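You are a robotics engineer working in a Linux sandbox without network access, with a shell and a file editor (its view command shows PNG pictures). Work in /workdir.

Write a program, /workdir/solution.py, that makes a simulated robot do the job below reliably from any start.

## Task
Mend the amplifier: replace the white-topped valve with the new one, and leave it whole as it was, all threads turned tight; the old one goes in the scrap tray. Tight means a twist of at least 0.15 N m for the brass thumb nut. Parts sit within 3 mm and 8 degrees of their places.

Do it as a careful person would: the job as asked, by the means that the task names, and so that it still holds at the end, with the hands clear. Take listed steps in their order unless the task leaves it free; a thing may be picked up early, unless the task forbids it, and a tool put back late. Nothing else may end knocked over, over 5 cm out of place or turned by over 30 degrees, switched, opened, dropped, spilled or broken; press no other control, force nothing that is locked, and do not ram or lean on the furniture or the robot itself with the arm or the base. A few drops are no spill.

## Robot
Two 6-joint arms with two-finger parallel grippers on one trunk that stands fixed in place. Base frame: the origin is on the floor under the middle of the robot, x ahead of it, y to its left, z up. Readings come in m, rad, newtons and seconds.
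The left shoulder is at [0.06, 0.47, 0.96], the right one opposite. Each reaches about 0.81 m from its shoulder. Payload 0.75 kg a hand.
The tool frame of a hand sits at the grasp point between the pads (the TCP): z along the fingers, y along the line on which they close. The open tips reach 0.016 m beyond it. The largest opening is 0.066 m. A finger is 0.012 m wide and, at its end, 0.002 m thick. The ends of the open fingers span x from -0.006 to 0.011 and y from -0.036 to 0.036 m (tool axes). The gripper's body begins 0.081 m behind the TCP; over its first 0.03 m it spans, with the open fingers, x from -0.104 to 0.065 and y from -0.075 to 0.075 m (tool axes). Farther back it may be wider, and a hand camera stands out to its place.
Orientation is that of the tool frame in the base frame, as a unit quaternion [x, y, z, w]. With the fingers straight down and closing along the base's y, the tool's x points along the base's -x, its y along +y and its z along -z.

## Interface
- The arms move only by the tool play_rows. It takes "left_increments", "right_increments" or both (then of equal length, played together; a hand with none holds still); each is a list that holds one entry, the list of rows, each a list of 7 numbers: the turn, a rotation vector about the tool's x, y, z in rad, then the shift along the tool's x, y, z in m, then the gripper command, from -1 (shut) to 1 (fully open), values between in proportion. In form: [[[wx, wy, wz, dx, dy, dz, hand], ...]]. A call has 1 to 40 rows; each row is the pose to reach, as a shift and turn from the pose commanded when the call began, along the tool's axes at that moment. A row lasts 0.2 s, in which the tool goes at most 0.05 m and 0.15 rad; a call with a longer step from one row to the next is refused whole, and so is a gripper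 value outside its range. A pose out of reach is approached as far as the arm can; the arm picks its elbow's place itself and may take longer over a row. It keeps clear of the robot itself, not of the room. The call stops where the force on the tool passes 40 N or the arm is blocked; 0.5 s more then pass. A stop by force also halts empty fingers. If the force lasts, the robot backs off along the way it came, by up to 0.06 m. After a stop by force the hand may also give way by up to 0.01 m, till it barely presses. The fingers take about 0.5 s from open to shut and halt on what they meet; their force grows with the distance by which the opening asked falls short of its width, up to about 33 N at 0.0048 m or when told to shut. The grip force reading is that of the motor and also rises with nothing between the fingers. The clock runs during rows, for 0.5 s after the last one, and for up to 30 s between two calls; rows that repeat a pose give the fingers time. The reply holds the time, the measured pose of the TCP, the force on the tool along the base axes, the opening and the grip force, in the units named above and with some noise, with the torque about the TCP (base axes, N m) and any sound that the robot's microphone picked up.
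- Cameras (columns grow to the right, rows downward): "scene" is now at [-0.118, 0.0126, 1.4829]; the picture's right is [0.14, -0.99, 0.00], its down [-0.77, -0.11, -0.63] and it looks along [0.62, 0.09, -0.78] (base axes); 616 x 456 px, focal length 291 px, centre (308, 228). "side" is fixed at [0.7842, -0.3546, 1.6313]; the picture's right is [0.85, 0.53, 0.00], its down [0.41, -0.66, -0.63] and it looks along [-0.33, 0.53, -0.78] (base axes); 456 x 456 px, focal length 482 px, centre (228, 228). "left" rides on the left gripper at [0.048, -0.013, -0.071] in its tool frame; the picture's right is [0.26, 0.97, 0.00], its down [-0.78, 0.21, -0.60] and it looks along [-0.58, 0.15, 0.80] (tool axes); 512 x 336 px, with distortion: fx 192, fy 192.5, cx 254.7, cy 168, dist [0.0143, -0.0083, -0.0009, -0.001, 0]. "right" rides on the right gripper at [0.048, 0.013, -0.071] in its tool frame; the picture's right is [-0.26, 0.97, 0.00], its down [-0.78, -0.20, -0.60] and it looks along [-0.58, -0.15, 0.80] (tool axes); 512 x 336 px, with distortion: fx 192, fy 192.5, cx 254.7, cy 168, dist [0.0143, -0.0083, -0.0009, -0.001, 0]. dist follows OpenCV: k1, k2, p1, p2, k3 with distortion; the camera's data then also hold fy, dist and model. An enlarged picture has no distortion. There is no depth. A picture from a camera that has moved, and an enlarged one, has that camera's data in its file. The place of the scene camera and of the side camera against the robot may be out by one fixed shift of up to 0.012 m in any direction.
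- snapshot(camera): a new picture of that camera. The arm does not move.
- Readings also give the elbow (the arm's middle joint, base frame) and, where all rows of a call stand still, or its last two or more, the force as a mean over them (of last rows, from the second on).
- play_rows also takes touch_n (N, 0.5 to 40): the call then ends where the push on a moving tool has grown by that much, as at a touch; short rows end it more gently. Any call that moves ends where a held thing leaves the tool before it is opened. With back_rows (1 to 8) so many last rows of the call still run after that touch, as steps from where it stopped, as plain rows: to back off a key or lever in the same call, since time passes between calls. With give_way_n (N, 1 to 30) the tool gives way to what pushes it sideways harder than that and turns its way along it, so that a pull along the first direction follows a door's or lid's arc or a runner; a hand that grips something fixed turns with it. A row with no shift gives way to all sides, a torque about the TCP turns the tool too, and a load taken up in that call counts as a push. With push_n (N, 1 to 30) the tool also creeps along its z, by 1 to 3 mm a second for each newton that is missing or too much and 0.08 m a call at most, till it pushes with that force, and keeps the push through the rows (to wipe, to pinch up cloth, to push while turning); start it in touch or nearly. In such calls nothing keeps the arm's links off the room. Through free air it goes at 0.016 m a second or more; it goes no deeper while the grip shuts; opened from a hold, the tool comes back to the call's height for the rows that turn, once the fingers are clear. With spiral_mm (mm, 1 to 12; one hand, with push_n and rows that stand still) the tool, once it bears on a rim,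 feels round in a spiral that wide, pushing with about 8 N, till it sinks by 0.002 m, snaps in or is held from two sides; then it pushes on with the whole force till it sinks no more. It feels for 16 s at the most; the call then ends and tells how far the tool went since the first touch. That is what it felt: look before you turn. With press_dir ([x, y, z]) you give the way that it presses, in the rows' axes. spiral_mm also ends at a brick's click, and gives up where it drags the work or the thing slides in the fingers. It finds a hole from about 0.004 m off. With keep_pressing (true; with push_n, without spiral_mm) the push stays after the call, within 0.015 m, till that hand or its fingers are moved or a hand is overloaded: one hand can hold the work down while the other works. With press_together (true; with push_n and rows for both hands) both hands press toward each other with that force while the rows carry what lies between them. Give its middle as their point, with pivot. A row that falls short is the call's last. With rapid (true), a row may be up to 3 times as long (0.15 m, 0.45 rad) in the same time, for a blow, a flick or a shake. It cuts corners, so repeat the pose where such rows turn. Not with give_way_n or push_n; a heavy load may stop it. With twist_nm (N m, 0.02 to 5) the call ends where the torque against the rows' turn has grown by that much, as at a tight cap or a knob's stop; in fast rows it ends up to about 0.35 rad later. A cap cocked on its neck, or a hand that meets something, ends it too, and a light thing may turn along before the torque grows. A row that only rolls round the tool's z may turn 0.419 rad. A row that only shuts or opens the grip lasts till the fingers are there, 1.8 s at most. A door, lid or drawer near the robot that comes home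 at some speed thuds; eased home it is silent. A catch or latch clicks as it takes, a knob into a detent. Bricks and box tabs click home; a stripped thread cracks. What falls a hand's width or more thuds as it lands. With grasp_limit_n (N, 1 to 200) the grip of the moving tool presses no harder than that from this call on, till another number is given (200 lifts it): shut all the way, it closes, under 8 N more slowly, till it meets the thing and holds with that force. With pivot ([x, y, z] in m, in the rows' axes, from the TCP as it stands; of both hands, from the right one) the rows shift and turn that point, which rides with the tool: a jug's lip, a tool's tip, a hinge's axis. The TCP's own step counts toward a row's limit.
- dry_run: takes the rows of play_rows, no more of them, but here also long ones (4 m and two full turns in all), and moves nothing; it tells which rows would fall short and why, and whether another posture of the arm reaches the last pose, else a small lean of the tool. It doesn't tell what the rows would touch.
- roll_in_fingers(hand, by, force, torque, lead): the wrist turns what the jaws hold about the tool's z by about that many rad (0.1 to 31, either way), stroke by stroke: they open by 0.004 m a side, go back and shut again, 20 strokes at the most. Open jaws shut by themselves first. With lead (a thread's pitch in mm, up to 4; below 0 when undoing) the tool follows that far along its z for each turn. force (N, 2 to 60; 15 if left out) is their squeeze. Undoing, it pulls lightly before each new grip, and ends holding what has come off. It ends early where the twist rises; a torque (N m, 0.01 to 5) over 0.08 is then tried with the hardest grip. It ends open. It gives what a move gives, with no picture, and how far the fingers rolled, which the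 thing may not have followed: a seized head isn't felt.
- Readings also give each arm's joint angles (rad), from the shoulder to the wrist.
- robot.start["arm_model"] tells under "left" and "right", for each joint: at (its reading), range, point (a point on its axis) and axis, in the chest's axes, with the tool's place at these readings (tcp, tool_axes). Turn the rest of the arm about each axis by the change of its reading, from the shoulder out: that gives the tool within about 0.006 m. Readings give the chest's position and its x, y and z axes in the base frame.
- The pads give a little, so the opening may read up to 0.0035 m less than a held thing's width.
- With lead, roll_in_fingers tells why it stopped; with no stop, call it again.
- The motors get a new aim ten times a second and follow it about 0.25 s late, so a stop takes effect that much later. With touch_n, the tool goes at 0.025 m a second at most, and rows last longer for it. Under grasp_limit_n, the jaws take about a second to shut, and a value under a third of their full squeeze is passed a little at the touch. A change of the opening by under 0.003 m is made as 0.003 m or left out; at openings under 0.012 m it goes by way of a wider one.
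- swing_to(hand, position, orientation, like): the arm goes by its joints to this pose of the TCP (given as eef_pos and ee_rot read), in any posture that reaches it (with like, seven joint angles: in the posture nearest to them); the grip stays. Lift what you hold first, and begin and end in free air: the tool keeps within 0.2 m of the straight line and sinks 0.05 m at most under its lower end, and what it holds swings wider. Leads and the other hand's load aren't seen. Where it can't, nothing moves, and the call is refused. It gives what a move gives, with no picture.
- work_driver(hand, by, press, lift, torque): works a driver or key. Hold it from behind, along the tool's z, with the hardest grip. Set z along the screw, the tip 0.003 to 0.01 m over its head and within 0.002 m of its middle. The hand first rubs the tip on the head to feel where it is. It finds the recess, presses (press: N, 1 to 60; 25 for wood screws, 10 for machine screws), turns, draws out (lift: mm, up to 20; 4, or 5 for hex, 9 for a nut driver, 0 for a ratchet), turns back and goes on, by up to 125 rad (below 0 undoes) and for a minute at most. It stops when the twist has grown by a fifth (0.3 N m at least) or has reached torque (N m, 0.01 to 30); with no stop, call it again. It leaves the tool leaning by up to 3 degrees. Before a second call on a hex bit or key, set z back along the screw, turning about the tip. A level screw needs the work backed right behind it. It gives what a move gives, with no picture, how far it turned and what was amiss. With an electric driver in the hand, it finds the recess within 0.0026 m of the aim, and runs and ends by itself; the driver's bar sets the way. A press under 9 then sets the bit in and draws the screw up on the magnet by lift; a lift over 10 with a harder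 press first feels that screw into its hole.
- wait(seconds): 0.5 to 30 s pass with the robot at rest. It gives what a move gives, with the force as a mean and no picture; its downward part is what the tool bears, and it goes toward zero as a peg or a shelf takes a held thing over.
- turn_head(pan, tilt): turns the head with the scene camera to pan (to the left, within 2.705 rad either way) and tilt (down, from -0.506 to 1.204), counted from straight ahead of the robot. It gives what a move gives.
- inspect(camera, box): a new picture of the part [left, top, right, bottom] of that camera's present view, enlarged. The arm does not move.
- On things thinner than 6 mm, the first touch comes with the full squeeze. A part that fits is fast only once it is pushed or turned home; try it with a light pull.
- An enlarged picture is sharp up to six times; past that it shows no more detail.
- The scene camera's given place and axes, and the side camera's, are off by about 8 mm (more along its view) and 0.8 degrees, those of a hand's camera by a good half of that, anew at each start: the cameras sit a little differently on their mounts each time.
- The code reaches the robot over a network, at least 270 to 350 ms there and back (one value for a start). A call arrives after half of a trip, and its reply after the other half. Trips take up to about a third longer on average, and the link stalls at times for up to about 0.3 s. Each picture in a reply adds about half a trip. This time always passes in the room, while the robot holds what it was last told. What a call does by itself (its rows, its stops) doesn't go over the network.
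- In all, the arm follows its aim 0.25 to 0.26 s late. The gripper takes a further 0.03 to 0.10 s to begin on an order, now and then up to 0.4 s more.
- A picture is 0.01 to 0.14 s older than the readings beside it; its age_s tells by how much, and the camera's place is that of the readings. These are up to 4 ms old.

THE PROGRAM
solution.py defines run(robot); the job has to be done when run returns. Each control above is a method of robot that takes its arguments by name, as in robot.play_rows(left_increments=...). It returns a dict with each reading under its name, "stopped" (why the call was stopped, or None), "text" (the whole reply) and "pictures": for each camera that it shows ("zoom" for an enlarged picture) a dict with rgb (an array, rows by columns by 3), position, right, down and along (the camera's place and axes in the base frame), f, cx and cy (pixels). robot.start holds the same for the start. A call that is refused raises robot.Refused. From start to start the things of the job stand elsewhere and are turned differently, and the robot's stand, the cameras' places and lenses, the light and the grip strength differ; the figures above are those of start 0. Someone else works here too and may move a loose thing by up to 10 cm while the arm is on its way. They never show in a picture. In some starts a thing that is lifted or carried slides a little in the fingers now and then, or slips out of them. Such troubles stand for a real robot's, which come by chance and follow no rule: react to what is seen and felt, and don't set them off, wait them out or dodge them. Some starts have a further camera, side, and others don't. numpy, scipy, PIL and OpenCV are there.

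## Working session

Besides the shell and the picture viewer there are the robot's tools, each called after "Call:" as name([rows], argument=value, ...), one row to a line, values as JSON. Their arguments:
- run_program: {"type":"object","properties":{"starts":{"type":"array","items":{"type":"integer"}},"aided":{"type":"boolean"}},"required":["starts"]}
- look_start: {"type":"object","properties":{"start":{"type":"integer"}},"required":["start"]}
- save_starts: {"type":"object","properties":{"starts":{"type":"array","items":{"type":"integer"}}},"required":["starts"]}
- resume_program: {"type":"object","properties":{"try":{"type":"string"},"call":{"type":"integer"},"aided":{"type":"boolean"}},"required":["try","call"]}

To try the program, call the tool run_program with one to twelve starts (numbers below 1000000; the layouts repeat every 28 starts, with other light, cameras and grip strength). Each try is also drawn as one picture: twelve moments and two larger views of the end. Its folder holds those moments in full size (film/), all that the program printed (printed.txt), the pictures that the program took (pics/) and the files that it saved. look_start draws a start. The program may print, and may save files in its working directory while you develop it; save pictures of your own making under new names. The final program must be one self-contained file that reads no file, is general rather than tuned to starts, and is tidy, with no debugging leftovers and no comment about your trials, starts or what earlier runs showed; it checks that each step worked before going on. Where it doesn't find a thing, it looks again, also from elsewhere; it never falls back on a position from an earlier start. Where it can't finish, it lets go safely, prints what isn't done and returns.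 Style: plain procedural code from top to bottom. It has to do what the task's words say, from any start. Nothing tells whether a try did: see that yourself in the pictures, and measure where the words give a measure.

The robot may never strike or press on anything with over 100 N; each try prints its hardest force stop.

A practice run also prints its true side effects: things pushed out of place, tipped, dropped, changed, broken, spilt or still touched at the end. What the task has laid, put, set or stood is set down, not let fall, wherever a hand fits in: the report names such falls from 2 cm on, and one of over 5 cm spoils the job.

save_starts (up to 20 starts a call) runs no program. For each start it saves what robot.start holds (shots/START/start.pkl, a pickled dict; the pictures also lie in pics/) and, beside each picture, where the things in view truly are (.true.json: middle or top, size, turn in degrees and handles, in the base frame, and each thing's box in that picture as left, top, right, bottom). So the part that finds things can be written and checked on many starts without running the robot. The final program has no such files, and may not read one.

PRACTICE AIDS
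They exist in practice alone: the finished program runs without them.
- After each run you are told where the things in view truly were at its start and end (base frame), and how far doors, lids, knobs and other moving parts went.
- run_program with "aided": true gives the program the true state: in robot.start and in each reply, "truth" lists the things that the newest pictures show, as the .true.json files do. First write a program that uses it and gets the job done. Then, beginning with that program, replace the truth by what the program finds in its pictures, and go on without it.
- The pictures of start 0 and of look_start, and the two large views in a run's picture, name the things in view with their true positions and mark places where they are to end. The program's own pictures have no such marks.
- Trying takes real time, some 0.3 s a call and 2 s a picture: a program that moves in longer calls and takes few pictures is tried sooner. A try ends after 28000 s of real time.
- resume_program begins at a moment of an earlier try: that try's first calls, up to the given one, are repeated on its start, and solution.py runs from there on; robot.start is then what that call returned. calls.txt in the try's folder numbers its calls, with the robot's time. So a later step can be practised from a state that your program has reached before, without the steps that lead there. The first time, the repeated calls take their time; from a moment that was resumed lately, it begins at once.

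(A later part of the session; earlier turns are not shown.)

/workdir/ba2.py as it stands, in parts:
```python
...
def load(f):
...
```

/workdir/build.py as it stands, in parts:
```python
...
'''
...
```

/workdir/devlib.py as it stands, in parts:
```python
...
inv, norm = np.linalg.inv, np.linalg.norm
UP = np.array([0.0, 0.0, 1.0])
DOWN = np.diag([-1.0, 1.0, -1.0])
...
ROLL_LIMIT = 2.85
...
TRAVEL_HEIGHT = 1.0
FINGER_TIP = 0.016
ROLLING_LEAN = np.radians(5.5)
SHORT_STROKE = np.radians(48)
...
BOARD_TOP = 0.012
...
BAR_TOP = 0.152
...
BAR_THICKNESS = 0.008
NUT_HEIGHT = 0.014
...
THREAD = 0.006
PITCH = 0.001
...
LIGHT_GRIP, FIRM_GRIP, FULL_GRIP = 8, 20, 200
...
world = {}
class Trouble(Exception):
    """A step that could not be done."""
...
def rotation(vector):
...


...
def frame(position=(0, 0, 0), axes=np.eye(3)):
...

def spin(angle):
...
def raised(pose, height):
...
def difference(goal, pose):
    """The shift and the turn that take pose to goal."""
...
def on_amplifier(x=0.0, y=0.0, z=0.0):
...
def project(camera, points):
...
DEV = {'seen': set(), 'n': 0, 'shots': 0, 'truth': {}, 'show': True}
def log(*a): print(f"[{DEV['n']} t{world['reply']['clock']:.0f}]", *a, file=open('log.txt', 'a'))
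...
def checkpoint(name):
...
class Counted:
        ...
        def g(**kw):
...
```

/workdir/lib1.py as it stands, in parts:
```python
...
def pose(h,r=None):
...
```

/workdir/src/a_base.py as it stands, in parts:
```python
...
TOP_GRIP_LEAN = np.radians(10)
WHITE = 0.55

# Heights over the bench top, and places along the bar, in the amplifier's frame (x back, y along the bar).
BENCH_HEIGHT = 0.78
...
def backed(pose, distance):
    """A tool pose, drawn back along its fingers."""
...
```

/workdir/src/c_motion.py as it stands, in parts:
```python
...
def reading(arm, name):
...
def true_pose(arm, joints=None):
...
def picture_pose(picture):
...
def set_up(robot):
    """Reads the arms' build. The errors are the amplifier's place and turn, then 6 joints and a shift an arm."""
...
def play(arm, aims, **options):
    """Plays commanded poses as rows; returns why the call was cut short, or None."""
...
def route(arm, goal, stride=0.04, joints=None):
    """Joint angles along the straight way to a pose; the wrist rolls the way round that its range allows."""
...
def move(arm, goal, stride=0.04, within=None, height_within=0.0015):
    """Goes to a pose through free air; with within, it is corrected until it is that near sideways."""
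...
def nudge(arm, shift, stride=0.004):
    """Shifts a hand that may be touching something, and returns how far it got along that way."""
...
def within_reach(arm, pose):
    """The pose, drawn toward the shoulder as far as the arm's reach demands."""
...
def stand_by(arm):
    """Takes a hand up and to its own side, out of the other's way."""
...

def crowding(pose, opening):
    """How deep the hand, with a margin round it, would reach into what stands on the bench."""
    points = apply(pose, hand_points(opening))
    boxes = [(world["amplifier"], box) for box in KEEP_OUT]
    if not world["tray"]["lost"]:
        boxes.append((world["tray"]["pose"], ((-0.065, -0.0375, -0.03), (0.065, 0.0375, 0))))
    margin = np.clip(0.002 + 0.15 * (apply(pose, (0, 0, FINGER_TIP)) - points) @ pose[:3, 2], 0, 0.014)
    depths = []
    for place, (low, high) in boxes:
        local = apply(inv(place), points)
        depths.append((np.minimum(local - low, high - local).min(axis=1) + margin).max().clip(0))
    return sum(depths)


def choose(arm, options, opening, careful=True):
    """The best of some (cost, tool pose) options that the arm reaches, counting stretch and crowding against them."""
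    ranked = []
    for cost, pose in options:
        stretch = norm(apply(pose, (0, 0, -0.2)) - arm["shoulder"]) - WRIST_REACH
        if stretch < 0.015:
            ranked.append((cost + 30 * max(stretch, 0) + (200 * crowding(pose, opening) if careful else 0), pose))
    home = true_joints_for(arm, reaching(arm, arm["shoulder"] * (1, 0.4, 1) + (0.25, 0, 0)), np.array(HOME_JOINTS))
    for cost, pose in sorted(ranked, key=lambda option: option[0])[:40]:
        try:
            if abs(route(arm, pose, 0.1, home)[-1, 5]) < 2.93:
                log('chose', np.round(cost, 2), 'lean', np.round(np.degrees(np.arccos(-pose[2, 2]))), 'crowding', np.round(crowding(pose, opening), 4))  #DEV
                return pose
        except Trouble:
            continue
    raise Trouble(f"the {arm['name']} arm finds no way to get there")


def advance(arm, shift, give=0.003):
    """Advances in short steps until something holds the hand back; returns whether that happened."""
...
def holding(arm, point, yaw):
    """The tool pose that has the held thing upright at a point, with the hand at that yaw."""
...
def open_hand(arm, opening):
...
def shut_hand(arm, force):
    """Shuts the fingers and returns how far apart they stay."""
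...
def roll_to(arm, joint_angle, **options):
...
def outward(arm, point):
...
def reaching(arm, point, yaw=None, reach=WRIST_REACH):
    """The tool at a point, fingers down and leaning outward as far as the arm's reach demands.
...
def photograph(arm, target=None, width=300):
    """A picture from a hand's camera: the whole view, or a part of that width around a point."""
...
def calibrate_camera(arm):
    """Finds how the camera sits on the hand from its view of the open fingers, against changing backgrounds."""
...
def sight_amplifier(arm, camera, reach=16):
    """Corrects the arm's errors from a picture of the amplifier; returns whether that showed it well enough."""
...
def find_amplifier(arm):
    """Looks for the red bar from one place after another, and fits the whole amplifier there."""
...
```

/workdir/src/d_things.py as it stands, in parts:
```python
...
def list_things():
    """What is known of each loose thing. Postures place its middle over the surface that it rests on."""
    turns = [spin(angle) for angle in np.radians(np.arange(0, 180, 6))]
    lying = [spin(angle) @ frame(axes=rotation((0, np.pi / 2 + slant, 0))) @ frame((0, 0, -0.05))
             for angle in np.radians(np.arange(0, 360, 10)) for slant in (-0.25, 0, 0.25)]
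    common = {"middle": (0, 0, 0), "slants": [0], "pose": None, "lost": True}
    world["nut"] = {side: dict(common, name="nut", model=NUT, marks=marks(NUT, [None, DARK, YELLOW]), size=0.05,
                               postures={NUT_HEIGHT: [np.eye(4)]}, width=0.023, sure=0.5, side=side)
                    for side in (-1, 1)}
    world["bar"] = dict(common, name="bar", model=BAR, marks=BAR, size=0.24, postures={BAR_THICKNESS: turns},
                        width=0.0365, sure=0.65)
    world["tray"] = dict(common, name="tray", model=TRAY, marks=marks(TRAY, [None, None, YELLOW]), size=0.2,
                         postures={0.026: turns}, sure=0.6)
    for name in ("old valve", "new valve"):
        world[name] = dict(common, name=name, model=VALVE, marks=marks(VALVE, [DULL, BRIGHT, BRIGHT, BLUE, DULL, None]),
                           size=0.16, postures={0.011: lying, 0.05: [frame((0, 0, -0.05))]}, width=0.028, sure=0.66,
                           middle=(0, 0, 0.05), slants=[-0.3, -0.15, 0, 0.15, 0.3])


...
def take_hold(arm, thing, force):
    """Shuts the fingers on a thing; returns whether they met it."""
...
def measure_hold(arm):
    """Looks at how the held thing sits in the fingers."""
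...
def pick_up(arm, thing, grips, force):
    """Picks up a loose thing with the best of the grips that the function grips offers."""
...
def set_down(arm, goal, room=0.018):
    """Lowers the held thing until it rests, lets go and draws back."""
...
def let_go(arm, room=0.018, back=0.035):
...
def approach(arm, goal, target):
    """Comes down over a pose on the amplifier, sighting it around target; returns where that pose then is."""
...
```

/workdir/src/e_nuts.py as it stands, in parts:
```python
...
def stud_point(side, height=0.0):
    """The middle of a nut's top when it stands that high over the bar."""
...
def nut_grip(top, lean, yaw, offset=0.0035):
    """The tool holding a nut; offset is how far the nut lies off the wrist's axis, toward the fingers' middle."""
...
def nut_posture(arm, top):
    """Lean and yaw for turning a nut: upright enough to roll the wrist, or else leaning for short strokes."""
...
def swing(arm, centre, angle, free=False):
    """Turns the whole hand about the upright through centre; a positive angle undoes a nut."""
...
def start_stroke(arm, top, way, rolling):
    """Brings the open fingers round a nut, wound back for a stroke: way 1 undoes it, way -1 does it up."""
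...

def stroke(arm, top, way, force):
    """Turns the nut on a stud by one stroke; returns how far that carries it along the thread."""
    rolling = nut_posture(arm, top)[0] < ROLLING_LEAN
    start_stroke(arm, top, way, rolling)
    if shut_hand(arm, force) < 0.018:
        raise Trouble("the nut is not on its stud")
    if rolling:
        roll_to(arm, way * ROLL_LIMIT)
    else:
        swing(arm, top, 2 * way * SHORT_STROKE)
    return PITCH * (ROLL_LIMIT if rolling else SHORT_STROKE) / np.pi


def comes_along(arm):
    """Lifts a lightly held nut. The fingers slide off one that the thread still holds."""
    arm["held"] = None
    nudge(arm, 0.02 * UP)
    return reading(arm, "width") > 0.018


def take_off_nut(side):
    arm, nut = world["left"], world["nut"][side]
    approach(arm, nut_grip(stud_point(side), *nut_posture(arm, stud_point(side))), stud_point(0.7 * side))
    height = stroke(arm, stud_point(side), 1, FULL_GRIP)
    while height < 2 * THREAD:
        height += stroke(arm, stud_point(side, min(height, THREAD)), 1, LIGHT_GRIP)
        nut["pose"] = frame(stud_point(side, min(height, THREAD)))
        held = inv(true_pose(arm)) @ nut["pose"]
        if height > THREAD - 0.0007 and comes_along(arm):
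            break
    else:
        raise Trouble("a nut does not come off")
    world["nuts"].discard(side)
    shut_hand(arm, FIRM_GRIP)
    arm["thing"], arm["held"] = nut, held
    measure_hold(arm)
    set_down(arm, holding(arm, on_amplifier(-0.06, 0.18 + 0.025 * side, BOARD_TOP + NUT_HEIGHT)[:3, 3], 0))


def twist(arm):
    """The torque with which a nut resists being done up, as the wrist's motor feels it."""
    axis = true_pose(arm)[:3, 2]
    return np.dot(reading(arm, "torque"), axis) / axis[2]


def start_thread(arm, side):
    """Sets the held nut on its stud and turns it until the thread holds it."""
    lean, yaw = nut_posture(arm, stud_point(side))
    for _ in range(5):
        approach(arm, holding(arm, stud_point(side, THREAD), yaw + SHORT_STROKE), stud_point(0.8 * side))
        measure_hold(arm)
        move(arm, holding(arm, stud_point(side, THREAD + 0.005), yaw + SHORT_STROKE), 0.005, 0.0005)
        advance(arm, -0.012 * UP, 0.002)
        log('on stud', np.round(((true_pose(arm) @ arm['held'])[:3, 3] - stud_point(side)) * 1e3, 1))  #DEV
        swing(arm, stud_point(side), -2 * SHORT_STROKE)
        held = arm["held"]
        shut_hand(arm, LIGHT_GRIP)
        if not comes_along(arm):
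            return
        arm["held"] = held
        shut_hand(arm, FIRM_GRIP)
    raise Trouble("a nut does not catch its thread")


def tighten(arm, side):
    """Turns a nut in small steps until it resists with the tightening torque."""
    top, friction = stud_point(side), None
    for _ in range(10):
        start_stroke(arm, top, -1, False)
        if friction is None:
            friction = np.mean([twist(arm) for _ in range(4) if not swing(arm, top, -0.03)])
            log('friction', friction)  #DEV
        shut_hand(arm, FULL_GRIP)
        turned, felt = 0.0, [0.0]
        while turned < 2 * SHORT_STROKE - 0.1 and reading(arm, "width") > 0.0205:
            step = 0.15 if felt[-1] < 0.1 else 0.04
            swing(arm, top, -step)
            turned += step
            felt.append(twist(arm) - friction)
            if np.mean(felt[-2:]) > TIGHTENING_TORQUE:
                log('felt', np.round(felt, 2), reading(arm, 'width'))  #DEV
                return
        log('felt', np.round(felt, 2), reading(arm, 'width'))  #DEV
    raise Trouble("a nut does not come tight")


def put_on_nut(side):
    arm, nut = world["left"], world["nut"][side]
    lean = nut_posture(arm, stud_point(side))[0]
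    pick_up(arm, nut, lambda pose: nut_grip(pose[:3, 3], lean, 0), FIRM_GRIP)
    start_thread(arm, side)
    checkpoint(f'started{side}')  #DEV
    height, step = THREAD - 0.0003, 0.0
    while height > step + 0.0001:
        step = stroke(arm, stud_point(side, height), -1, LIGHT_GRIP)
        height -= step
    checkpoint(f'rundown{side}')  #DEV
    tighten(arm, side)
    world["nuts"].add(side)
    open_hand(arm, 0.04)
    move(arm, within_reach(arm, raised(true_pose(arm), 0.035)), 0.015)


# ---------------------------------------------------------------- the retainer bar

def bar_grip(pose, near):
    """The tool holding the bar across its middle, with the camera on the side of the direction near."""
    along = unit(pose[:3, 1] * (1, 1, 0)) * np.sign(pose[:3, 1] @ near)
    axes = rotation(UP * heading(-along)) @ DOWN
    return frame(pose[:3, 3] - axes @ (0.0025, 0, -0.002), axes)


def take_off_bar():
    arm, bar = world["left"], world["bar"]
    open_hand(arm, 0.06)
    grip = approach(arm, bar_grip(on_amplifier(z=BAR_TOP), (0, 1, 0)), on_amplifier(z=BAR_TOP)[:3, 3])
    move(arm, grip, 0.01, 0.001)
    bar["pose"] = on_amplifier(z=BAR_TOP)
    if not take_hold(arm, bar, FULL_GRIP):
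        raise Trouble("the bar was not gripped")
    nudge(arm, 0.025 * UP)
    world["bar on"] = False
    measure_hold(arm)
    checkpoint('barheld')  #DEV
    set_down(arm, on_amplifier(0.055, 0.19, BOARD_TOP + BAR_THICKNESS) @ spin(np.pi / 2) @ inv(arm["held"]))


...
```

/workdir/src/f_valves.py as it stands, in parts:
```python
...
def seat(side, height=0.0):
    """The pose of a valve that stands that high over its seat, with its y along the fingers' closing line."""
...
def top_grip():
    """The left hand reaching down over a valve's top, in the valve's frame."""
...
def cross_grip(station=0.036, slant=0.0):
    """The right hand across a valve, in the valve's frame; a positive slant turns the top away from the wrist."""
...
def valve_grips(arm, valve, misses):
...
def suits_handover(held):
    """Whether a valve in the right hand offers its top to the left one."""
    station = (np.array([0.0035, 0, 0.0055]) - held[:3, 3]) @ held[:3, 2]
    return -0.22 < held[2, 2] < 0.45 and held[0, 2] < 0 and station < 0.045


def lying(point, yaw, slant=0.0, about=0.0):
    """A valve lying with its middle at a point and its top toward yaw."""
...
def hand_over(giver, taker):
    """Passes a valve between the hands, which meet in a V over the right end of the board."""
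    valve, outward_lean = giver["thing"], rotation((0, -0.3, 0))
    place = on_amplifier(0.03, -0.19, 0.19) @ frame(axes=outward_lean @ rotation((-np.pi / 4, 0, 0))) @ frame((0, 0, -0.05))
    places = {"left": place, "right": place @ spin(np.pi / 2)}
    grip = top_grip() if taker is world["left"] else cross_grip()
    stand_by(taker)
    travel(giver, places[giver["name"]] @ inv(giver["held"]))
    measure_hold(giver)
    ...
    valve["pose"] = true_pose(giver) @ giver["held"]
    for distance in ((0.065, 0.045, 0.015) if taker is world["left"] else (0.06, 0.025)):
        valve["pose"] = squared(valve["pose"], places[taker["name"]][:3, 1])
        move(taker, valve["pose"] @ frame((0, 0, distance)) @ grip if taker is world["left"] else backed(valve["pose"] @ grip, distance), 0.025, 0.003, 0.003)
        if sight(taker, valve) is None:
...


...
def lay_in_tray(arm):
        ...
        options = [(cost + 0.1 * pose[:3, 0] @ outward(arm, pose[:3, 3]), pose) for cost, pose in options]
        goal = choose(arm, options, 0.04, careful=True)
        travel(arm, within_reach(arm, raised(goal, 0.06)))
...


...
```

```bash
cd /workdir && python3 - <<'E'
s=open('src/c_motion.py').read()
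s=s.replace('def crowding(pose, opening):','def crowding(arm, pose, opening):').replace('''    if not world["tray"]["lost"]:
        boxes''','''    if not world["tray"]["lost"] and arm["thing"] is not world["old valve"]:
        boxes''').replace('def choose(arm, options, opening, careful=True):','def choose(arm, options, opening):').replace('(200 * crowding(pose, opening) if careful else 0)','200 * crowding(arm, pose, opening)').replace('np.round(crowding(pose, opening), 4)','np.round(crowding(arm, pose, opening), 4)')
open('src/c_motion.py','w').write(s)
s=open('src/f_valves.py').read()
s=s.replace(", 0.04, careful=True)",", 0.04)")
s=s.replace('''        move(taker, valve["pose"] @ frame((0, 0, distance)) @ grip if taker is world["left"] else backed(valve["pose"] @ grip, distance), 0.025, 0.003, 0.003)''','''        move(taker, backed(valve["pose"] @ grip, distance), 0.025, 0.003, 0.003)''')
s=s.replace('((0.065, 0.045, 0.015) if taker is world["left"] else (0.06, 0.025))','(0.065, 0.045, 0.015)')
open('src/f_valves.py','w').write(s)

s=open('src/e_nuts.py').read()
a=s.index('def comes_along'); b=s.index('def twist(')
s=s[:a]+'''def comes_along(arm):
    """Lifts a lightly held nut. The fingers slide off one that the thread still holds."""
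    arm["thing"], start = None, true_pose(arm)[2, 3]
    for _ in range(4):
        risen = true_pose(arm)[2, 3] - start
        if risen < 0.016:
            nudge(arm, (0.022 - risen) * UP)
    play(arm, [arm["aim"]] * 4)
    log('comes along?', np.round(risen * 1e3), reading(arm, 'width'))  #DEV
    return reading(arm, "width") > 0.018


def nut_grips(arm, nut, misses):
    needed = nut_posture(arm, stud_point(nut["side"]))[0]
    return [(abs(yaw) + 0.5 * lean + 4 * (lean < needed), nut_grip(nut["pose"][:3, 3], lean, yaw))
            for yaw in np.radians(np.arange(-180, 180, 15)) for lean in (needed, 0.0, needed + 0.25)]


def park_nut(arm):
    point = on_amplifier(-0.055, 0.18 + 0.025 * arm["thing"]["side"], BOARD_TOP + NUT_HEIGHT)[:3, 3]
    set_down(arm, choose(arm, [(abs(yaw), holding(arm, point, yaw)) for yaw in np.arange(-1.5, 1.6, 0.25)], 0.041))


def unscrew(arm, nut):
    """Undoes a nut stroke by stroke; near the thread's end it is let go only when it will not lift off."""
    side = nut["side"]
    approach(arm, nut_grip(stud_point(side), *nut_posture(arm, stud_point(side))), (0, 0.06 * side, BAR_TOP))
    while nut["height"] < 2 * THREAD:
        nut["pose"] = frame(stud_point(side, min(nut["height"], THREAD)))
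        nut["height"] += stroke(arm, nut, 1, LIGHT_GRIP if nut["height"] else FULL_GRIP)
        held = inv(true_pose(arm)) @ frame(stud_point(side, min(nut["height"], THREAD)))
        if nut["height"] > THREAD - 0.0007 and comes_along(arm):
            world["nuts"].discard(side)
            arm["thing"], arm["held"] = nut, held
            shut_hand(arm, FIRM_GRIP)
            measure_hold(arm)
            return
    raise Trouble("a nut does not come off")


def take_off_nut(side):
    arm, nut = world["left"], world["nut"][side]
    if side in world["nuts"]:
        unscrew(arm, nut)
    pick_up(arm, nut, nut_grips, FIRM_GRIP)
    park_nut(arm)


'''+s[b:]
a=s.index('def stroke('); b=s.index('def comes_along')
s=s[:a]+'''def grip_on_stud(arm, nut, force):
    if shut_hand(arm, force) < 0.018:
        world["nuts"].discard(nut["side"])
        nut["lost"] = True
        raise Trouble("a nut is no longer on its stud")


def stroke(arm, nut, way, force):
    """Turns the nut on a stud by one stroke; returns how far that carries it along the thread."""
    top = stud_point(nut["side"], min(nut["height"], THREAD))
    rolling = nut_posture(arm, top)[0] < ROLLING_LEAN
    start_stroke(arm, top, way, rolling)
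    grip_on_stud(arm, nut, force)
    if rolling:
        roll_to(arm, way * ROLL_LIMIT)
    else:
        swing(arm, top, 2 * way * SHORT_STROKE)
    return PITCH * (ROLL_LIMIT if rolling else SHORT_STROKE) / np.pi


'''+s[b:]
a=s.index('def start_thread'); b=s.index('def tighten')
s=s[:a]+'''def start_thread(arm, nut):
    """Sets the held nut on its stud and turns it until the thread holds it."""
    side = nut["side"]
    yaw = nut_posture(arm, stud_point(side))[1] + SHORT_STROKE
    for _ in range(5):
        approach(arm, holding(arm, stud_point(side, THREAD), yaw), (0, 0.07 * side, BAR_TOP))
        measure_hold(arm)
        move(arm, holding(arm, stud_point(side, THREAD + 0.005), yaw), 0.005, 0.0005)
        advance(arm, -0.012 * UP, 0.002)
        log('on stud', np.round(((true_pose(arm) @ arm['held'])[:3, 3] - stud_point(side)) * 1e3, 1))  #DEV
        swing(arm, stud_point(side), -2 * SHORT_STROKE)
        shut_hand(arm, LIGHT_GRIP)
        if not comes_along(arm):
            nut["height"] = THREAD - 0.0003
            world["nuts"].add(side)
            return
        arm["thing"] = nut
        shut_hand(arm, FIRM_GRIP)
    raise Trouble("a nut does not catch its thread")


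'''+s[b:]
s=s.replace('''def tighten(arm, side):''','''def tighten(arm, nut):''').replace('''    top, friction = stud_point(side), None''','''    top, friction = stud_point(nut["side"]), None''').replace('''        shut_hand(arm, FULL_GRIP)
        turned''','''        grip_on_stud(arm, nut, FULL_GRIP)
        turned''')
a=s.index('def put_on_nut')
s=s[:a]+'''def put_on_nut(side):
    arm, nut = world["left"], world["nut"][side]
    if side not in world["nuts"]:
        pick_up(arm, nut, nut_grips, FIRM_GRIP)
        if np.arcsin(-arm["held"][0, 2]) < nut_posture(arm, stud_point(side))[0] - 0.12:
            park_nut(arm)
            pick_up(arm, nut, nut_grips, FIRM_GRIP)
        start_thread(arm, nut)
        checkpoint(f'started{side}')  #DEV
    else:
        approach(arm, nut_grip(stud_point(side), *nut_posture(arm, stud_point(side))), (0, 0.06 * side, BAR_TOP))
    step = 0.0
    while nut["height"] > step + 0.0001:
        step = stroke(arm, nut, -1, LIGHT_GRIP)
        nut["height"] -= step
    checkpoint(f'rundown{side}')  #DEV
    tighten(arm, nut)
    open_hand(arm, 0.04)
    move(arm, within_reach(arm, raised(true_pose(arm), 0.035)), 0.015)


# ---------------------------------------------------------------- the retainer bar

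def bar_grip(lean=0.0):
    """The tool holding the bar across its middle, in the bar's frame, with the camera toward its y."""
    axes = rotation(UP * -np.pi / 2) @ rotation((0, -lean, 0)) @ DOWN
    return frame((0, 0, -0.0073) - axes @ (0.0035, 0, FINGER_TIP), axes)


def bar_grips(arm, bar, misses):
    grips = [(lean, bar["pose"] @ spin(flip) @ bar_grip(lean)) for flip in (0, np.pi) for lean in (0, 0.2)]
    return [(lean + 0.3 * pose[:3, 0] @ outward(arm, pose[:3, 3]), pose) for lean, pose in grips]


def take_off_bar():
    arm, bar = world["left"], world["bar"]
    if world["bar on"]:
        open_hand(arm, 0.056)
        move(arm, approach(arm, on_amplifier(z=BAR_TOP) @ bar_grip(), (0, 0, BAR_TOP)), 0.01, 0.001, 0.001)
        bar.update(pose=on_amplifier(z=BAR_TOP), lost=False)
        if not take_hold(arm, bar, FULL_GRIP):
            raise Trouble("the bar was not gripped")
        nudge(arm, 0.025 * UP)
        world["bar on"] = False
        measure_hold(arm)
        checkpoint('barheld')  #DEV
    pick_up(arm, bar, bar_grips, FULL_GRIP)
    rest = on_amplifier(0.06, 0.19, BOARD_TOP + BAR_THICKNESS) @ spin(np.pi / 2)
    poses = [rest @ spin(flip) @ inv(arm["held"]) for flip in (0, np.pi)]
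    set_down(arm, min(poses, key=lambda pose: pose[0, 0]))


def put_on_bar():
    arm, bar = world["left"], world["bar"]
    pick_up(arm, bar, bar_grips, FULL_GRIP)
    if arm["held"][0, 1] < 0:
        arm["held"] = arm["held"] @ spin(np.pi)
    for _ in range(6):
        approach(arm, on_amplifier(z=BAR_TOP + 0.005) @ inv(arm["held"]), (0, 0, BAR_TOP))
        measure_hold(arm)
        move(arm, on_amplifier(z=BAR_TOP + 0.019) @ inv(arm["held"]), 0.005, 0.0005)
        advance(arm, -0.03 * UP)
        measure_hold(arm)
        off = difference(true_pose(arm) @ arm["held"], on_amplifier(z=BAR_TOP))
        log('bar', np.round(off * [1e3, 1e3, 1e3, 57, 57, 57], 1))  #DEV
        if off[2] < 0.003 and norm(off[3:5]) < 0.05:
            let_go(arm)
            world["bar on"] = True
            return
        nudge(arm, 0.025 * UP)
    raise Trouble("the bar does not go onto its studs")
'''
open('src/e_nuts.py','w').write(s)
s=open('src/d_things.py').read()
s=s.replace("sure=0.5, side=side)","sure=0.5, side=side, height=0.0)")
open('src/d_things.py','w').write(s)
s=open('dev.py').read()
s+='''
def side_view(side):
    st = world['robot'].start['pictures']['scene'] if 'scene0' not in world else world['scene0']
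    cam = {'pose': picture_pose(st), 'f': st['f'], 'centre': np.array([st['cx'], st['cy']])}
    u, v = project(cam, seat(side, 0.04)[:3, 3])
    p = world['robot'].inspect(camera='scene', box=[int(u - 30), int(v - 26), int(u + 30), int(v + 19)])['pictures']['zoom']
    cv2.imwrite(f"s{DEV['n']:04d}.jpg", p['rgb'][..., ::-1])
'''
open('dev.py','w').write(s)
E
cat > src/g_run.py <<'E'


# ---------------------------------------------------------------- the job

def get_ready():
    left, right = world["left"], world["right"]
    move(right, reaching(right, (0.3, -0.3, 1.1), 0))
    move(left, reaching(left, (0.36, 0.12, 1.11), 0))
    for arm in (left, right):
        calibrate_camera(arm)
    find_amplifier(left)
    stand_by(left)
    for y in (-0.22, -0.1):
        move(right, reaching(right, on_amplifier(-0.1, y, 0.3)[:3, 3], 0))
        if not sight_amplifier(right, photograph(right), 40):
            raise Trouble("the right hand does not see the amplifier")
    stand_by(right)


def free_hands():
    """Opens each empty hand and draws it back from whatever it is near."""
    for arm in (world["left"], world["right"]):
        if not arm["thing"] and true_pose(arm)[2, 3] < TRAVEL_HEIGHT + 0.05:
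            open_hand(arm, 0.046)
            move(arm, backed(true_pose(arm), 0.045), 0.015)


def work(robot, steps):
    for name, step, *arguments in steps:
        for _ in range(6):
            try:
                log('STEP', name)  #DEV
                step(*arguments)
                checkpoint(name.replace(' ', '_'))  #DEV
                break
            except (Trouble, robot.Refused) as trouble:
                print(f"{name}: {trouble}")
                log('TROUBLE', trouble)  #DEV
                free_hands()
        else:
            print("not done:", name)
            return False
    return True


STEPS = [("get ready", get_ready),
         ("take off the left nut", take_off_nut, 1),
         ("take off the right nut", take_off_nut, -1),
         ("take off the bar", take_off_bar),
         ("scrap the old valve", scrap_old_valve),
         ("fit the new valve", fit_new_valve),
         ("put on the bar", put_on_bar),
         ("put on the right nut", put_on_nut, -1),
         ("put on the left nut", put_on_nut, 1)]


def run(robot):
    set_up(robot)
    list_things()
    world['scene0'] = robot.start['pictures']['scene']  #DEV
    work(robot, STEPS)
E
cat > e10.py <<'E'
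def run(robot):
    set_up(robot); list_things(); world['scene0'] = robot.start['pictures']['scene']
    work(robot, STEPS[:4])
E
python3 build.py e10.py
cat > t17.py <<'E'
from devlib import *
import devlib,time
class Rb: pass
lay=pickle.load(open('lay.pkl','rb'))
r=Rb(); r.start=pickle.load(open('shots/0/start.pkl','rb')); set_up(r); list_things(); L=world['left']; R=world['right']
devlib.log=lambda *a:None
H={0:-143,2:124,4:153,6:-132,7:-37,11:70,15:-131,16:28,18:-154,21:5,26:75}; T={4:77,6:104,18:78,21:110}
for s in (0,2,4,6,7,11,15,16,18,21,22,26):
    B=lay[s]['B']; world['amplifier']=frame((B[0],B[1],.78)); V=lay[s]['V']; v=world['new valve']
    v['pose']=frame(np.array(V['centre'])-(0,0,.047)) if s==22 else lying(V['centre'],np.radians(H[s]),np.radians(T.get(s,90)-90))
    t=time.time(); g=choose(R,valve_grips(R,v,0),.046); held=inv(g)@v['pose']
    place = on_amplifier(0.03, -0.19, 0.19) @ frame(axes=rotation((0, -0.3, 0)) @ rotation((-np.pi / 4, 0, 0))) @ frame((0, 0, -0.05))
    hl,hr=place@top_grip(),place@spin(np.pi/2)@cross_grip()
    print(s,'lean %2.0f slant %3.0f across %3.0f station %.3f'%(np.degrees(np.arccos(-g[2,2])),np.degrees(np.arcsin(held[2,2])),np.degrees(np.arcsin(g[2,1])),(np.array([0.0035, 0, 0.0055]) - held[:3, 3]) @ held[:3, 2]),'crowd %.4f'%crowding(R,g,.046),suits_handover(held),'%.1fs'%(time.time()-t),'| handover',np.round(route(L,hl)[-1],1),np.round(route(R,hr)[-1],1),round(crowding(L,hl,.05),3),round(crowding(R,hr,.05),3))
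E
python3 t17.py
```

```text
0 lean 23 slant -22 across  -2 station 0.036 crowd 0.0000 False 0.6s | handover [0.9 0.5 1.3 0.5 0.4 0.5] [ 0.6  0.4  1.6  0.8  0.6 -1.6] 0.0 0.0
2 lean 35 slant   0 across -35 station 0.020 crowd 0.0069 True 0.1s | handover [0.8 0.6 1.1 0.5 0.5 0.4] [ 0.6  0.5  1.3  0.8  0.7 -1.6] 0.0 0.0
4 lean 21 slant   8 across   0 station 0.036 crowd 0.0000 True 0.5s | handover [ 1.1  0.6  1.2 -0.1  0.5  1.1] [ 0.6 -0.   2.1  1.1  0.6 -1.9] 0.0 0.0
6 lean 24 slant  -8 across  10 station 0.036 crowd 0.0011 True 0.8s | handover [1.  0.7 1.  0.1 0.5 1. ] [ 0.5  0.1  2.   1.   0.7 -1.9] 0.0 0.0
7 lean 21 slant  -8 across  20 station 0.020 crowd 0.0123 True 0.2s | handover [0.9 0.3 1.7 0.6 0.3 0.3] [ 0.8  0.4  1.6  0.7  0.5 -1.4] 0.0 0.0
11 lean 30 slant  23 across -20 station 0.036 crowd 0.0001 True 0.2s | handover [1.  0.3 1.6 0.2 0.3 0.8] [ 0.8  0.2  1.9  0.9  0.5 -1.6] 0.0 0.0
15 lean  5 slant   0 across  -5 station 0.036 crowd 0.0000 True 1.0s | handover [0.9 0.4 1.5 0.4 0.3 0.6] [ 0.7  0.3  1.7  0.9  0.5 -1.6] 0.0 0.0
16 lean 38 slant  37 across   0 station 0.020 crowd 0.0064 False 0.2s | handover [0.7 0.5 1.3 0.6 0.5 0.2] [ 0.7  0.6  1.2  0.7  0.8 -1.4] 0.0 0.0
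18 lean 20 slant  -8 across -20 station 0.036 crowd 0.0000 True 0.7s | handover [1.  0.7 1.  0.1 0.5 1. ] [ 0.5  0.1  2.   1.   0.7 -1.9] 0.0 0.0
21 lean 10 slant  30 across   0 station 0.036 crowd 0.0000 False 0.2s | handover [0.9 0.7 1.1 0.3 0.5 0.7] [ 0.5  0.3  1.7  0.9  0.7 -1.8] 0.0 0.0
22 lean 52 slant -38 across   0 station 0.036 crowd 0.0000 False 0.1s | handover [1.  0.3 1.6 0.2 0.3 0.8] [ 0.8  0.2  1.9  0.9  0.5 -1.6] 0.0 0.0
26 lean 30 slant  30 across   0 station 0.036 crowd 0.0000 False 0.2s | handover [0.9 0.4 1.5 0.4 0.3 0.6] [ 0.7  0.3  1.7  0.9  0.5 -1.6] 0.0 0.0
```

```bash
cd /workdir && sed -i 's/return -0.22 < held\[2, 2\] < 0.45/return -0.22 < held[2, 2] < 0.65/' src/f_valves.py && sed -i 's/for _ in range(6):\n            try/XX/' src/g_run.py && python3 - <<'E'
s=open('/workdir/src/g_run.py').read()
s=s.replace("for _ in range(6):\n            try","for _ in range(ATTEMPTS):\n            try")
open('/workdir/src/g_run.py','w').write(s)
s=open('/workdir/src/a_base.py').read()
s=s.replace("WHITE = 0.55\n","WHITE = 0.55\nATTEMPTS = 2\n")
open('/workdir/src/a_base.py','w').write(s)
E
python3 build.py dev
```

```text
(no output)
```

Call:
run_program(starts=[0,2,6,22], aided=true)

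```text
start 0: the program ran to its end; ended at 1205 s after 676 calls; force stops 0; side effects: none; picture: runs/028_start0/film.png
truly, at the start (base frame, m): retainer bar middle [0.43, 0.14, 0.928], turned -90.0 degrees; valve middle [0.43, 0.172, 0.882], turned -90.0 degrees; valve middle [0.563, -0.112, 0.806], turned -53.0 degrees; brass thumb nut middle [0.43, 0.225, 0.939], turned -90.0 degrees; brass thumb nut middle [0.43, 0.055, 0.939], turned -90.0 degrees; white-topped valve middle [0.43, 0.108, 0.882], turned -90.0 degrees; scrap top [0.4, -0.07, 0.796], turned -90.0 degrees; scrap tray middle [0.4, -0.07, 0.807], turned -90.0 degrees; amplifier chassis middle [0.464, 0.14, 0.865], turned -90.0 degrees; service work board middle [0.46, 0.13, 0.793], turned -90.0 degrees
truly, at the end (base frame, m): retainer bar middle [0.431, 0.139, 0.928], turned -90.0 degrees; valve middle [0.43, 0.172, 0.882], turned -90.0 degrees; valve middle [0.43, 0.108, 0.884], turned 136.0 degrees; brass thumb nut middle [0.43, 0.225, 0.939], turned -156.0 degrees; brass thumb nut middle [0.43, 0.055, 0.939], turned 10.0 degrees; white-topped valve middle [0.397, -0.067, 0.812], turned 180.0 degrees; scrap top [0.4, -0.07, 0.796], turned -90.0 degrees; amplifier chassis middle [0.464, 0.14, 0.865], turned -90.0 degrees; service work board middle [0.46, 0.13, 0.793], turned -90.0 degrees; cavity cover middle [0.753, 0.19, 0.932], turned -90.0 degrees; scrap tray middle [0.4, -0.07, 0.807], turned -90.0 degrees; job sheet middle [0.45, -0.365, 0.781], its own corners [[0.365, -0.332, 0.78], [0.391, -0.434, 0.781], [0.534, -0.398, 0.78], [0.509, -0.296, 0.78]], 100% lying open; truss rod wrench middle [0.651, 0.479, 0.8], turned -8.0 degrees; dusting cloth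 middle [0.699, 0.492, 0.842], its own corners [[0.657, 0.488, 0.81], [0.704, 0.442, 0.838], [0.76, 0.51, 0.845], [0.702, 0.472, 0.843]], 66% lying open; polishing rag middle [0.731, 0.47, 0.843], its own corners [[0.659, 0.469, 0.843], [0.736, 0.438, 0.817], [0.791, 0.477, 0.822], [0.731, 0.475, 0.845]], 80% lying open; fret eraser box middle [0.725, 0.488, 0.817], turned -90.0 degrees
truly, parts that move: guitar blend knob turns from 0 (shut) to 300 (open) degrees: 300 at the start, 300 to 300 on the way, 300 at the end; case carrying handle turns from 0 (shut) to 90 (open) degrees: 0 at the start, 0 to 0 on the way, 0 at the end; guitar tone knob turns from 0 (shut) to 300 (open) degrees: 300 at the start, 300 to 300 on the way, 300 at the end; test button slides from 0 (shut) to 2 (open) mm: -0 at the start, -0 to -0 on the way, -0 at the end
scrap the old valve: the right hand does not see the valve that it is to take

start 2: the program ran to its end; ended at 1000 s after 471 calls; force stops 0; side effects: none; picture: runs/028_start2/film.png
truly, at the start (base frame, m): retainer bar middle [0.48, 0.14, 0.928], turned -90.0 degrees; valve middle [0.48, 0.172, 0.882], turned -90.0 degrees; valve middle [0.664, -0.116, 0.795], turned 33.0 degrees; brass thumb nut middle [0.48, 0.225, 0.939], turned -90.0 degrees; brass thumb nut middle [0.48, 0.055, 0.939], turned -90.0 degrees; white-topped valve middle [0.48, 0.108, 0.882], turned -90.0 degrees; scrap top [0.45, -0.07, 0.796], turned -90.0 degrees; scrap tray middle [0.45, -0.07, 0.807], turned -90.0 degrees; amplifier chassis middle [0.514, 0.14, 0.865], turned -90.0 degrees; service work board middle [0.51, 0.13, 0.793], turned -90.0 degrees
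truly, at the end (base frame, m): retainer bar middle [0.542, 0.328, 0.796], turned 0.0 degrees; valve middle [0.48, 0.172, 0.882], turned -90.0 degrees; valve middle [0.664, -0.116, 0.795], turned 33.0 degrees; brass thumb nut middle [0.426, 0.345, 0.799], turned -156.0 degrees; brass thumb nut middle [0.428, 0.292, 0.799], turned -110.0 degrees; white-topped valve middle [0.451, -0.072, 0.812], turned -180.0 degrees; scrap top [0.45, -0.07, 0.796], turned -90.0 degrees; lithium cell middle [0.7, -0.23, 0.819], turned -10.0 degrees; yellow guitar plug middle [0.709, -0.125, 0.787], turned 63.0 degrees; lithium cell middle [0.7, -0.29, 0.819], turned 30.0 degrees; scrap tray middle [0.45, -0.07, 0.807], turned -90.0 degrees; mixing cup middle [0.67, -0.4, 0.808], turned -90.0 degrees; job sheet middle [0.5, -0.365, 0.781], its own corners [[0.416, -0.332, 0.78], [0.441, -0.434, 0.781], [0.584, -0.398, 0.78], [0.559, -0.296, 0.78]], 100% lying open; cable tester middle [0.84, -0.33, 0.802], turned -86.0 degrees; case carrying handle middle [0.91, -0.024, 0.816], turned to 0.0 degrees (shut 0.0, open 90.0); string offcut middle [0.931, -0.082, 0.782], turned -15.0 degrees
truly, parts that move: guitar blend knob turns from 0 (shut) to 300 (open) degrees: 300 at the start, 300 to 300 on the way, 300 at the end; guitar tone knob turns from 0 (shut) to 300 (open) degrees: 300 at the start, 300 to 300 on the way, 300 at the end; case carrying handle turns from 0 (shut) to 90 (open) degrees: 0 at the start, 0 to 0 on the way, 0 at the end
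get ready: the right hand does not see the amplifier
fit the new valve: the new valve could not be picked up
fit the new valve: the new valve could not be picked up
not done: fit the new valve

start 6: the program ran to its end; ended at 759 s after 393 calls; force stops 0; side effects: va valve0 is still touched; picture: runs/028_start6/film.png
truly, at the start (base frame, m): retainer bar middle [0.38, 0.04, 0.928], turned -90.0 degrees; valve middle [0.38, 0.072, 0.882], turned -90.0 degrees; valve middle [0.286, 0.021, 0.802], turned 176.0 degrees; brass thumb nut middle [0.38, 0.125, 0.939], turned -90.0 degrees; brass thumb nut middle [0.38, -0.045, 0.939], turned -90.0 degrees; white-topped valve middle [0.38, 0.008, 0.882], turned -90.0 degrees; scrap top [0.35, -0.17, 0.796], turned -90.0 degrees; scrap tray middle [0.35, -0.17, 0.807], turned -90.0 degrees; amplifier chassis middle [0.414, 0.04, 0.865], turned -90.0 degrees; service work board middle [0.41, 0.03, 0.793], turned -90.0 degrees
truly, at the end (base frame, m): retainer bar middle [0.441, 0.228, 0.796], turned 0.0 degrees; valve middle [0.373, 0.046, 1.01], turned -90.0 degrees; valve middle [0.286, 0.021, 0.802], turned 178.0 degrees; brass thumb nut middle [0.326, 0.242, 0.799], turned -157.0 degrees; brass thumb nut middle [0.328, 0.191, 0.799], turned -96.0 degrees; white-topped valve middle [0.354, -0.171, 0.811], turned -178.0 degrees; scrap top [0.35, -0.17, 0.796], turned -90.0 degrees; amplifier chassis middle [0.414, 0.04, 0.865], turned -90.0 degrees; service work board middle [0.41, 0.03, 0.793], turned -90.0 degrees; scrap tray middle [0.35, -0.17, 0.807], turned -90.0 degrees; guitar blend knob middle [0.673, 0.112, 0.889], turned to 300.0 degrees (shut 0.0, open 300.0); cavity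 cover middle [0.703, 0.09, 0.932], turned -90.0 degrees; amplifier leaflet middle [0.401, 0.553, 0.913], turned -96.0 degrees; yellow guitar plug middle [0.609, -0.225, 0.787], turned 62.0 degrees; truss rod wrench middle [0.601, 0.379, 0.8], turned -8.0 degrees
truly, parts that move: case carrying handle turns from 0 (shut) to 90 (open) degrees: 0 at the start, 0 to 0 on the way, 0 at the end; guitar blend knob turns from 0 (shut) to 300 (open) degrees: 300 at the start, 300 to 300 on the way, 300 at the end; guitar tone knob turns from 0 (shut) to 300 (open) degrees: 300 at the start, 300 to 300 on the way, 300 at the end; guitar volume knob turns from 0 (shut) to 300 (open) degrees: 300 at the start, 300 to 300 on the way, 300 at the end
scrap the old valve: the right hand does not see the valve that it is to take
fit the new valve: a pose is beyond the right arm's joints
fit the new valve: a pose is beyond the right arm's joints
not done: fit the new valve

start 22: the program ran to its end; ended at 31 s after 22 calls; force stops 0; side effects: none; picture: runs/028_start22/film.png
truly, at the start (base frame, m): retainer bar middle [0.33, 0.14, 0.928], turned -90.0 degrees; valve middle [0.33, 0.172, 0.882], turned -90.0 degrees; valve middle [0.415, -0.075, 0.841], turned -90.0 degrees; brass thumb nut middle [0.33, 0.225, 0.939], turned -90.0 degrees; brass thumb nut middle [0.33, 0.055, 0.939], turned -90.0 degrees; white-topped valve middle [0.33, 0.108, 0.882], turned -90.0 degrees; scrap top [0.352, -0.151, 0.794], turned 5.0 degrees; scrap tray middle [0.352, -0.153, 0.804], turned 5.0 degrees; amplifier chassis middle [0.364, 0.14, 0.865], turned -90.0 degrees; service work board middle [0.36, 0.13, 0.793], turned -90.0 degrees; cavity cover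 middle [0.653, 0.19, 0.932], turned -90.0 degrees; lithium cell middle [0.55, -0.23, 0.819], turned -10.0 degrees; yellow guitar plug middle [0.559, -0.125, 0.787], turned 62.0 degrees; job sheet middle [0.35, -0.365, 0.781], its own corners [[0.265, -0.332, 0.78], [0.291, -0.434, 0.781], [0.434, -0.398, 0.78], [0.409, -0.296, 0.78]], 100% lying open; lithium cell middle [0.55, -0.29, 0.819], turned 30.0 degrees; truss rod wrench middle [0.551, 0.479, 0.8], turned -8.0 degrees
truly, at the end (base frame, m): retainer bar middle [0.33, 0.14, 0.928], turned -90.0 degrees; valve middle [0.33, 0.172, 0.882], turned -90.0 degrees; valve middle [0.415, -0.075, 0.841], turned -90.0 degrees; brass thumb nut middle [0.33, 0.225, 0.939], turned -90.0 degrees; brass thumb nut middle [0.33, 0.055, 0.939], turned -90.0 degrees; white-topped valve middle [0.33, 0.108, 0.882], turned -90.0 degrees; scrap top [0.352, -0.151, 0.794], turned 5.0 degrees; scrap tray middle [0.352, -0.153, 0.804], turned 5.0 degrees; amplifier chassis middle [0.364, 0.14, 0.865], turned -90.0 degrees; service work board middle [0.36, 0.13, 0.793], turned -90.0 degrees; cavity cover middle [0.653, 0.19, 0.932], turned -90.0 degrees; job sheet middle [0.35, -0.365, 0.781], its own corners [[0.265, -0.332, 0.78], [0.291, -0.434, 0.781], [0.434, -0.398, 0.78], [0.409, -0.296, 0.78]], 100% lying open; lithium cell middle [0.55, -0.23, 0.819], turned -10.0 degrees; truss rod wrench middle [0.551, 0.479, 0.8], turned -8.0 degrees; amplifier leaflet middle [0.35, 0.661, 0.913], turned -86.0 degrees; yellow guitar plug middle [0.559, -0.125, 0.787], turned 62.0 degrees
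get ready: the right hand does not see the amplifier
get ready: the right hand does not see the amplifier
not done: get ready
```

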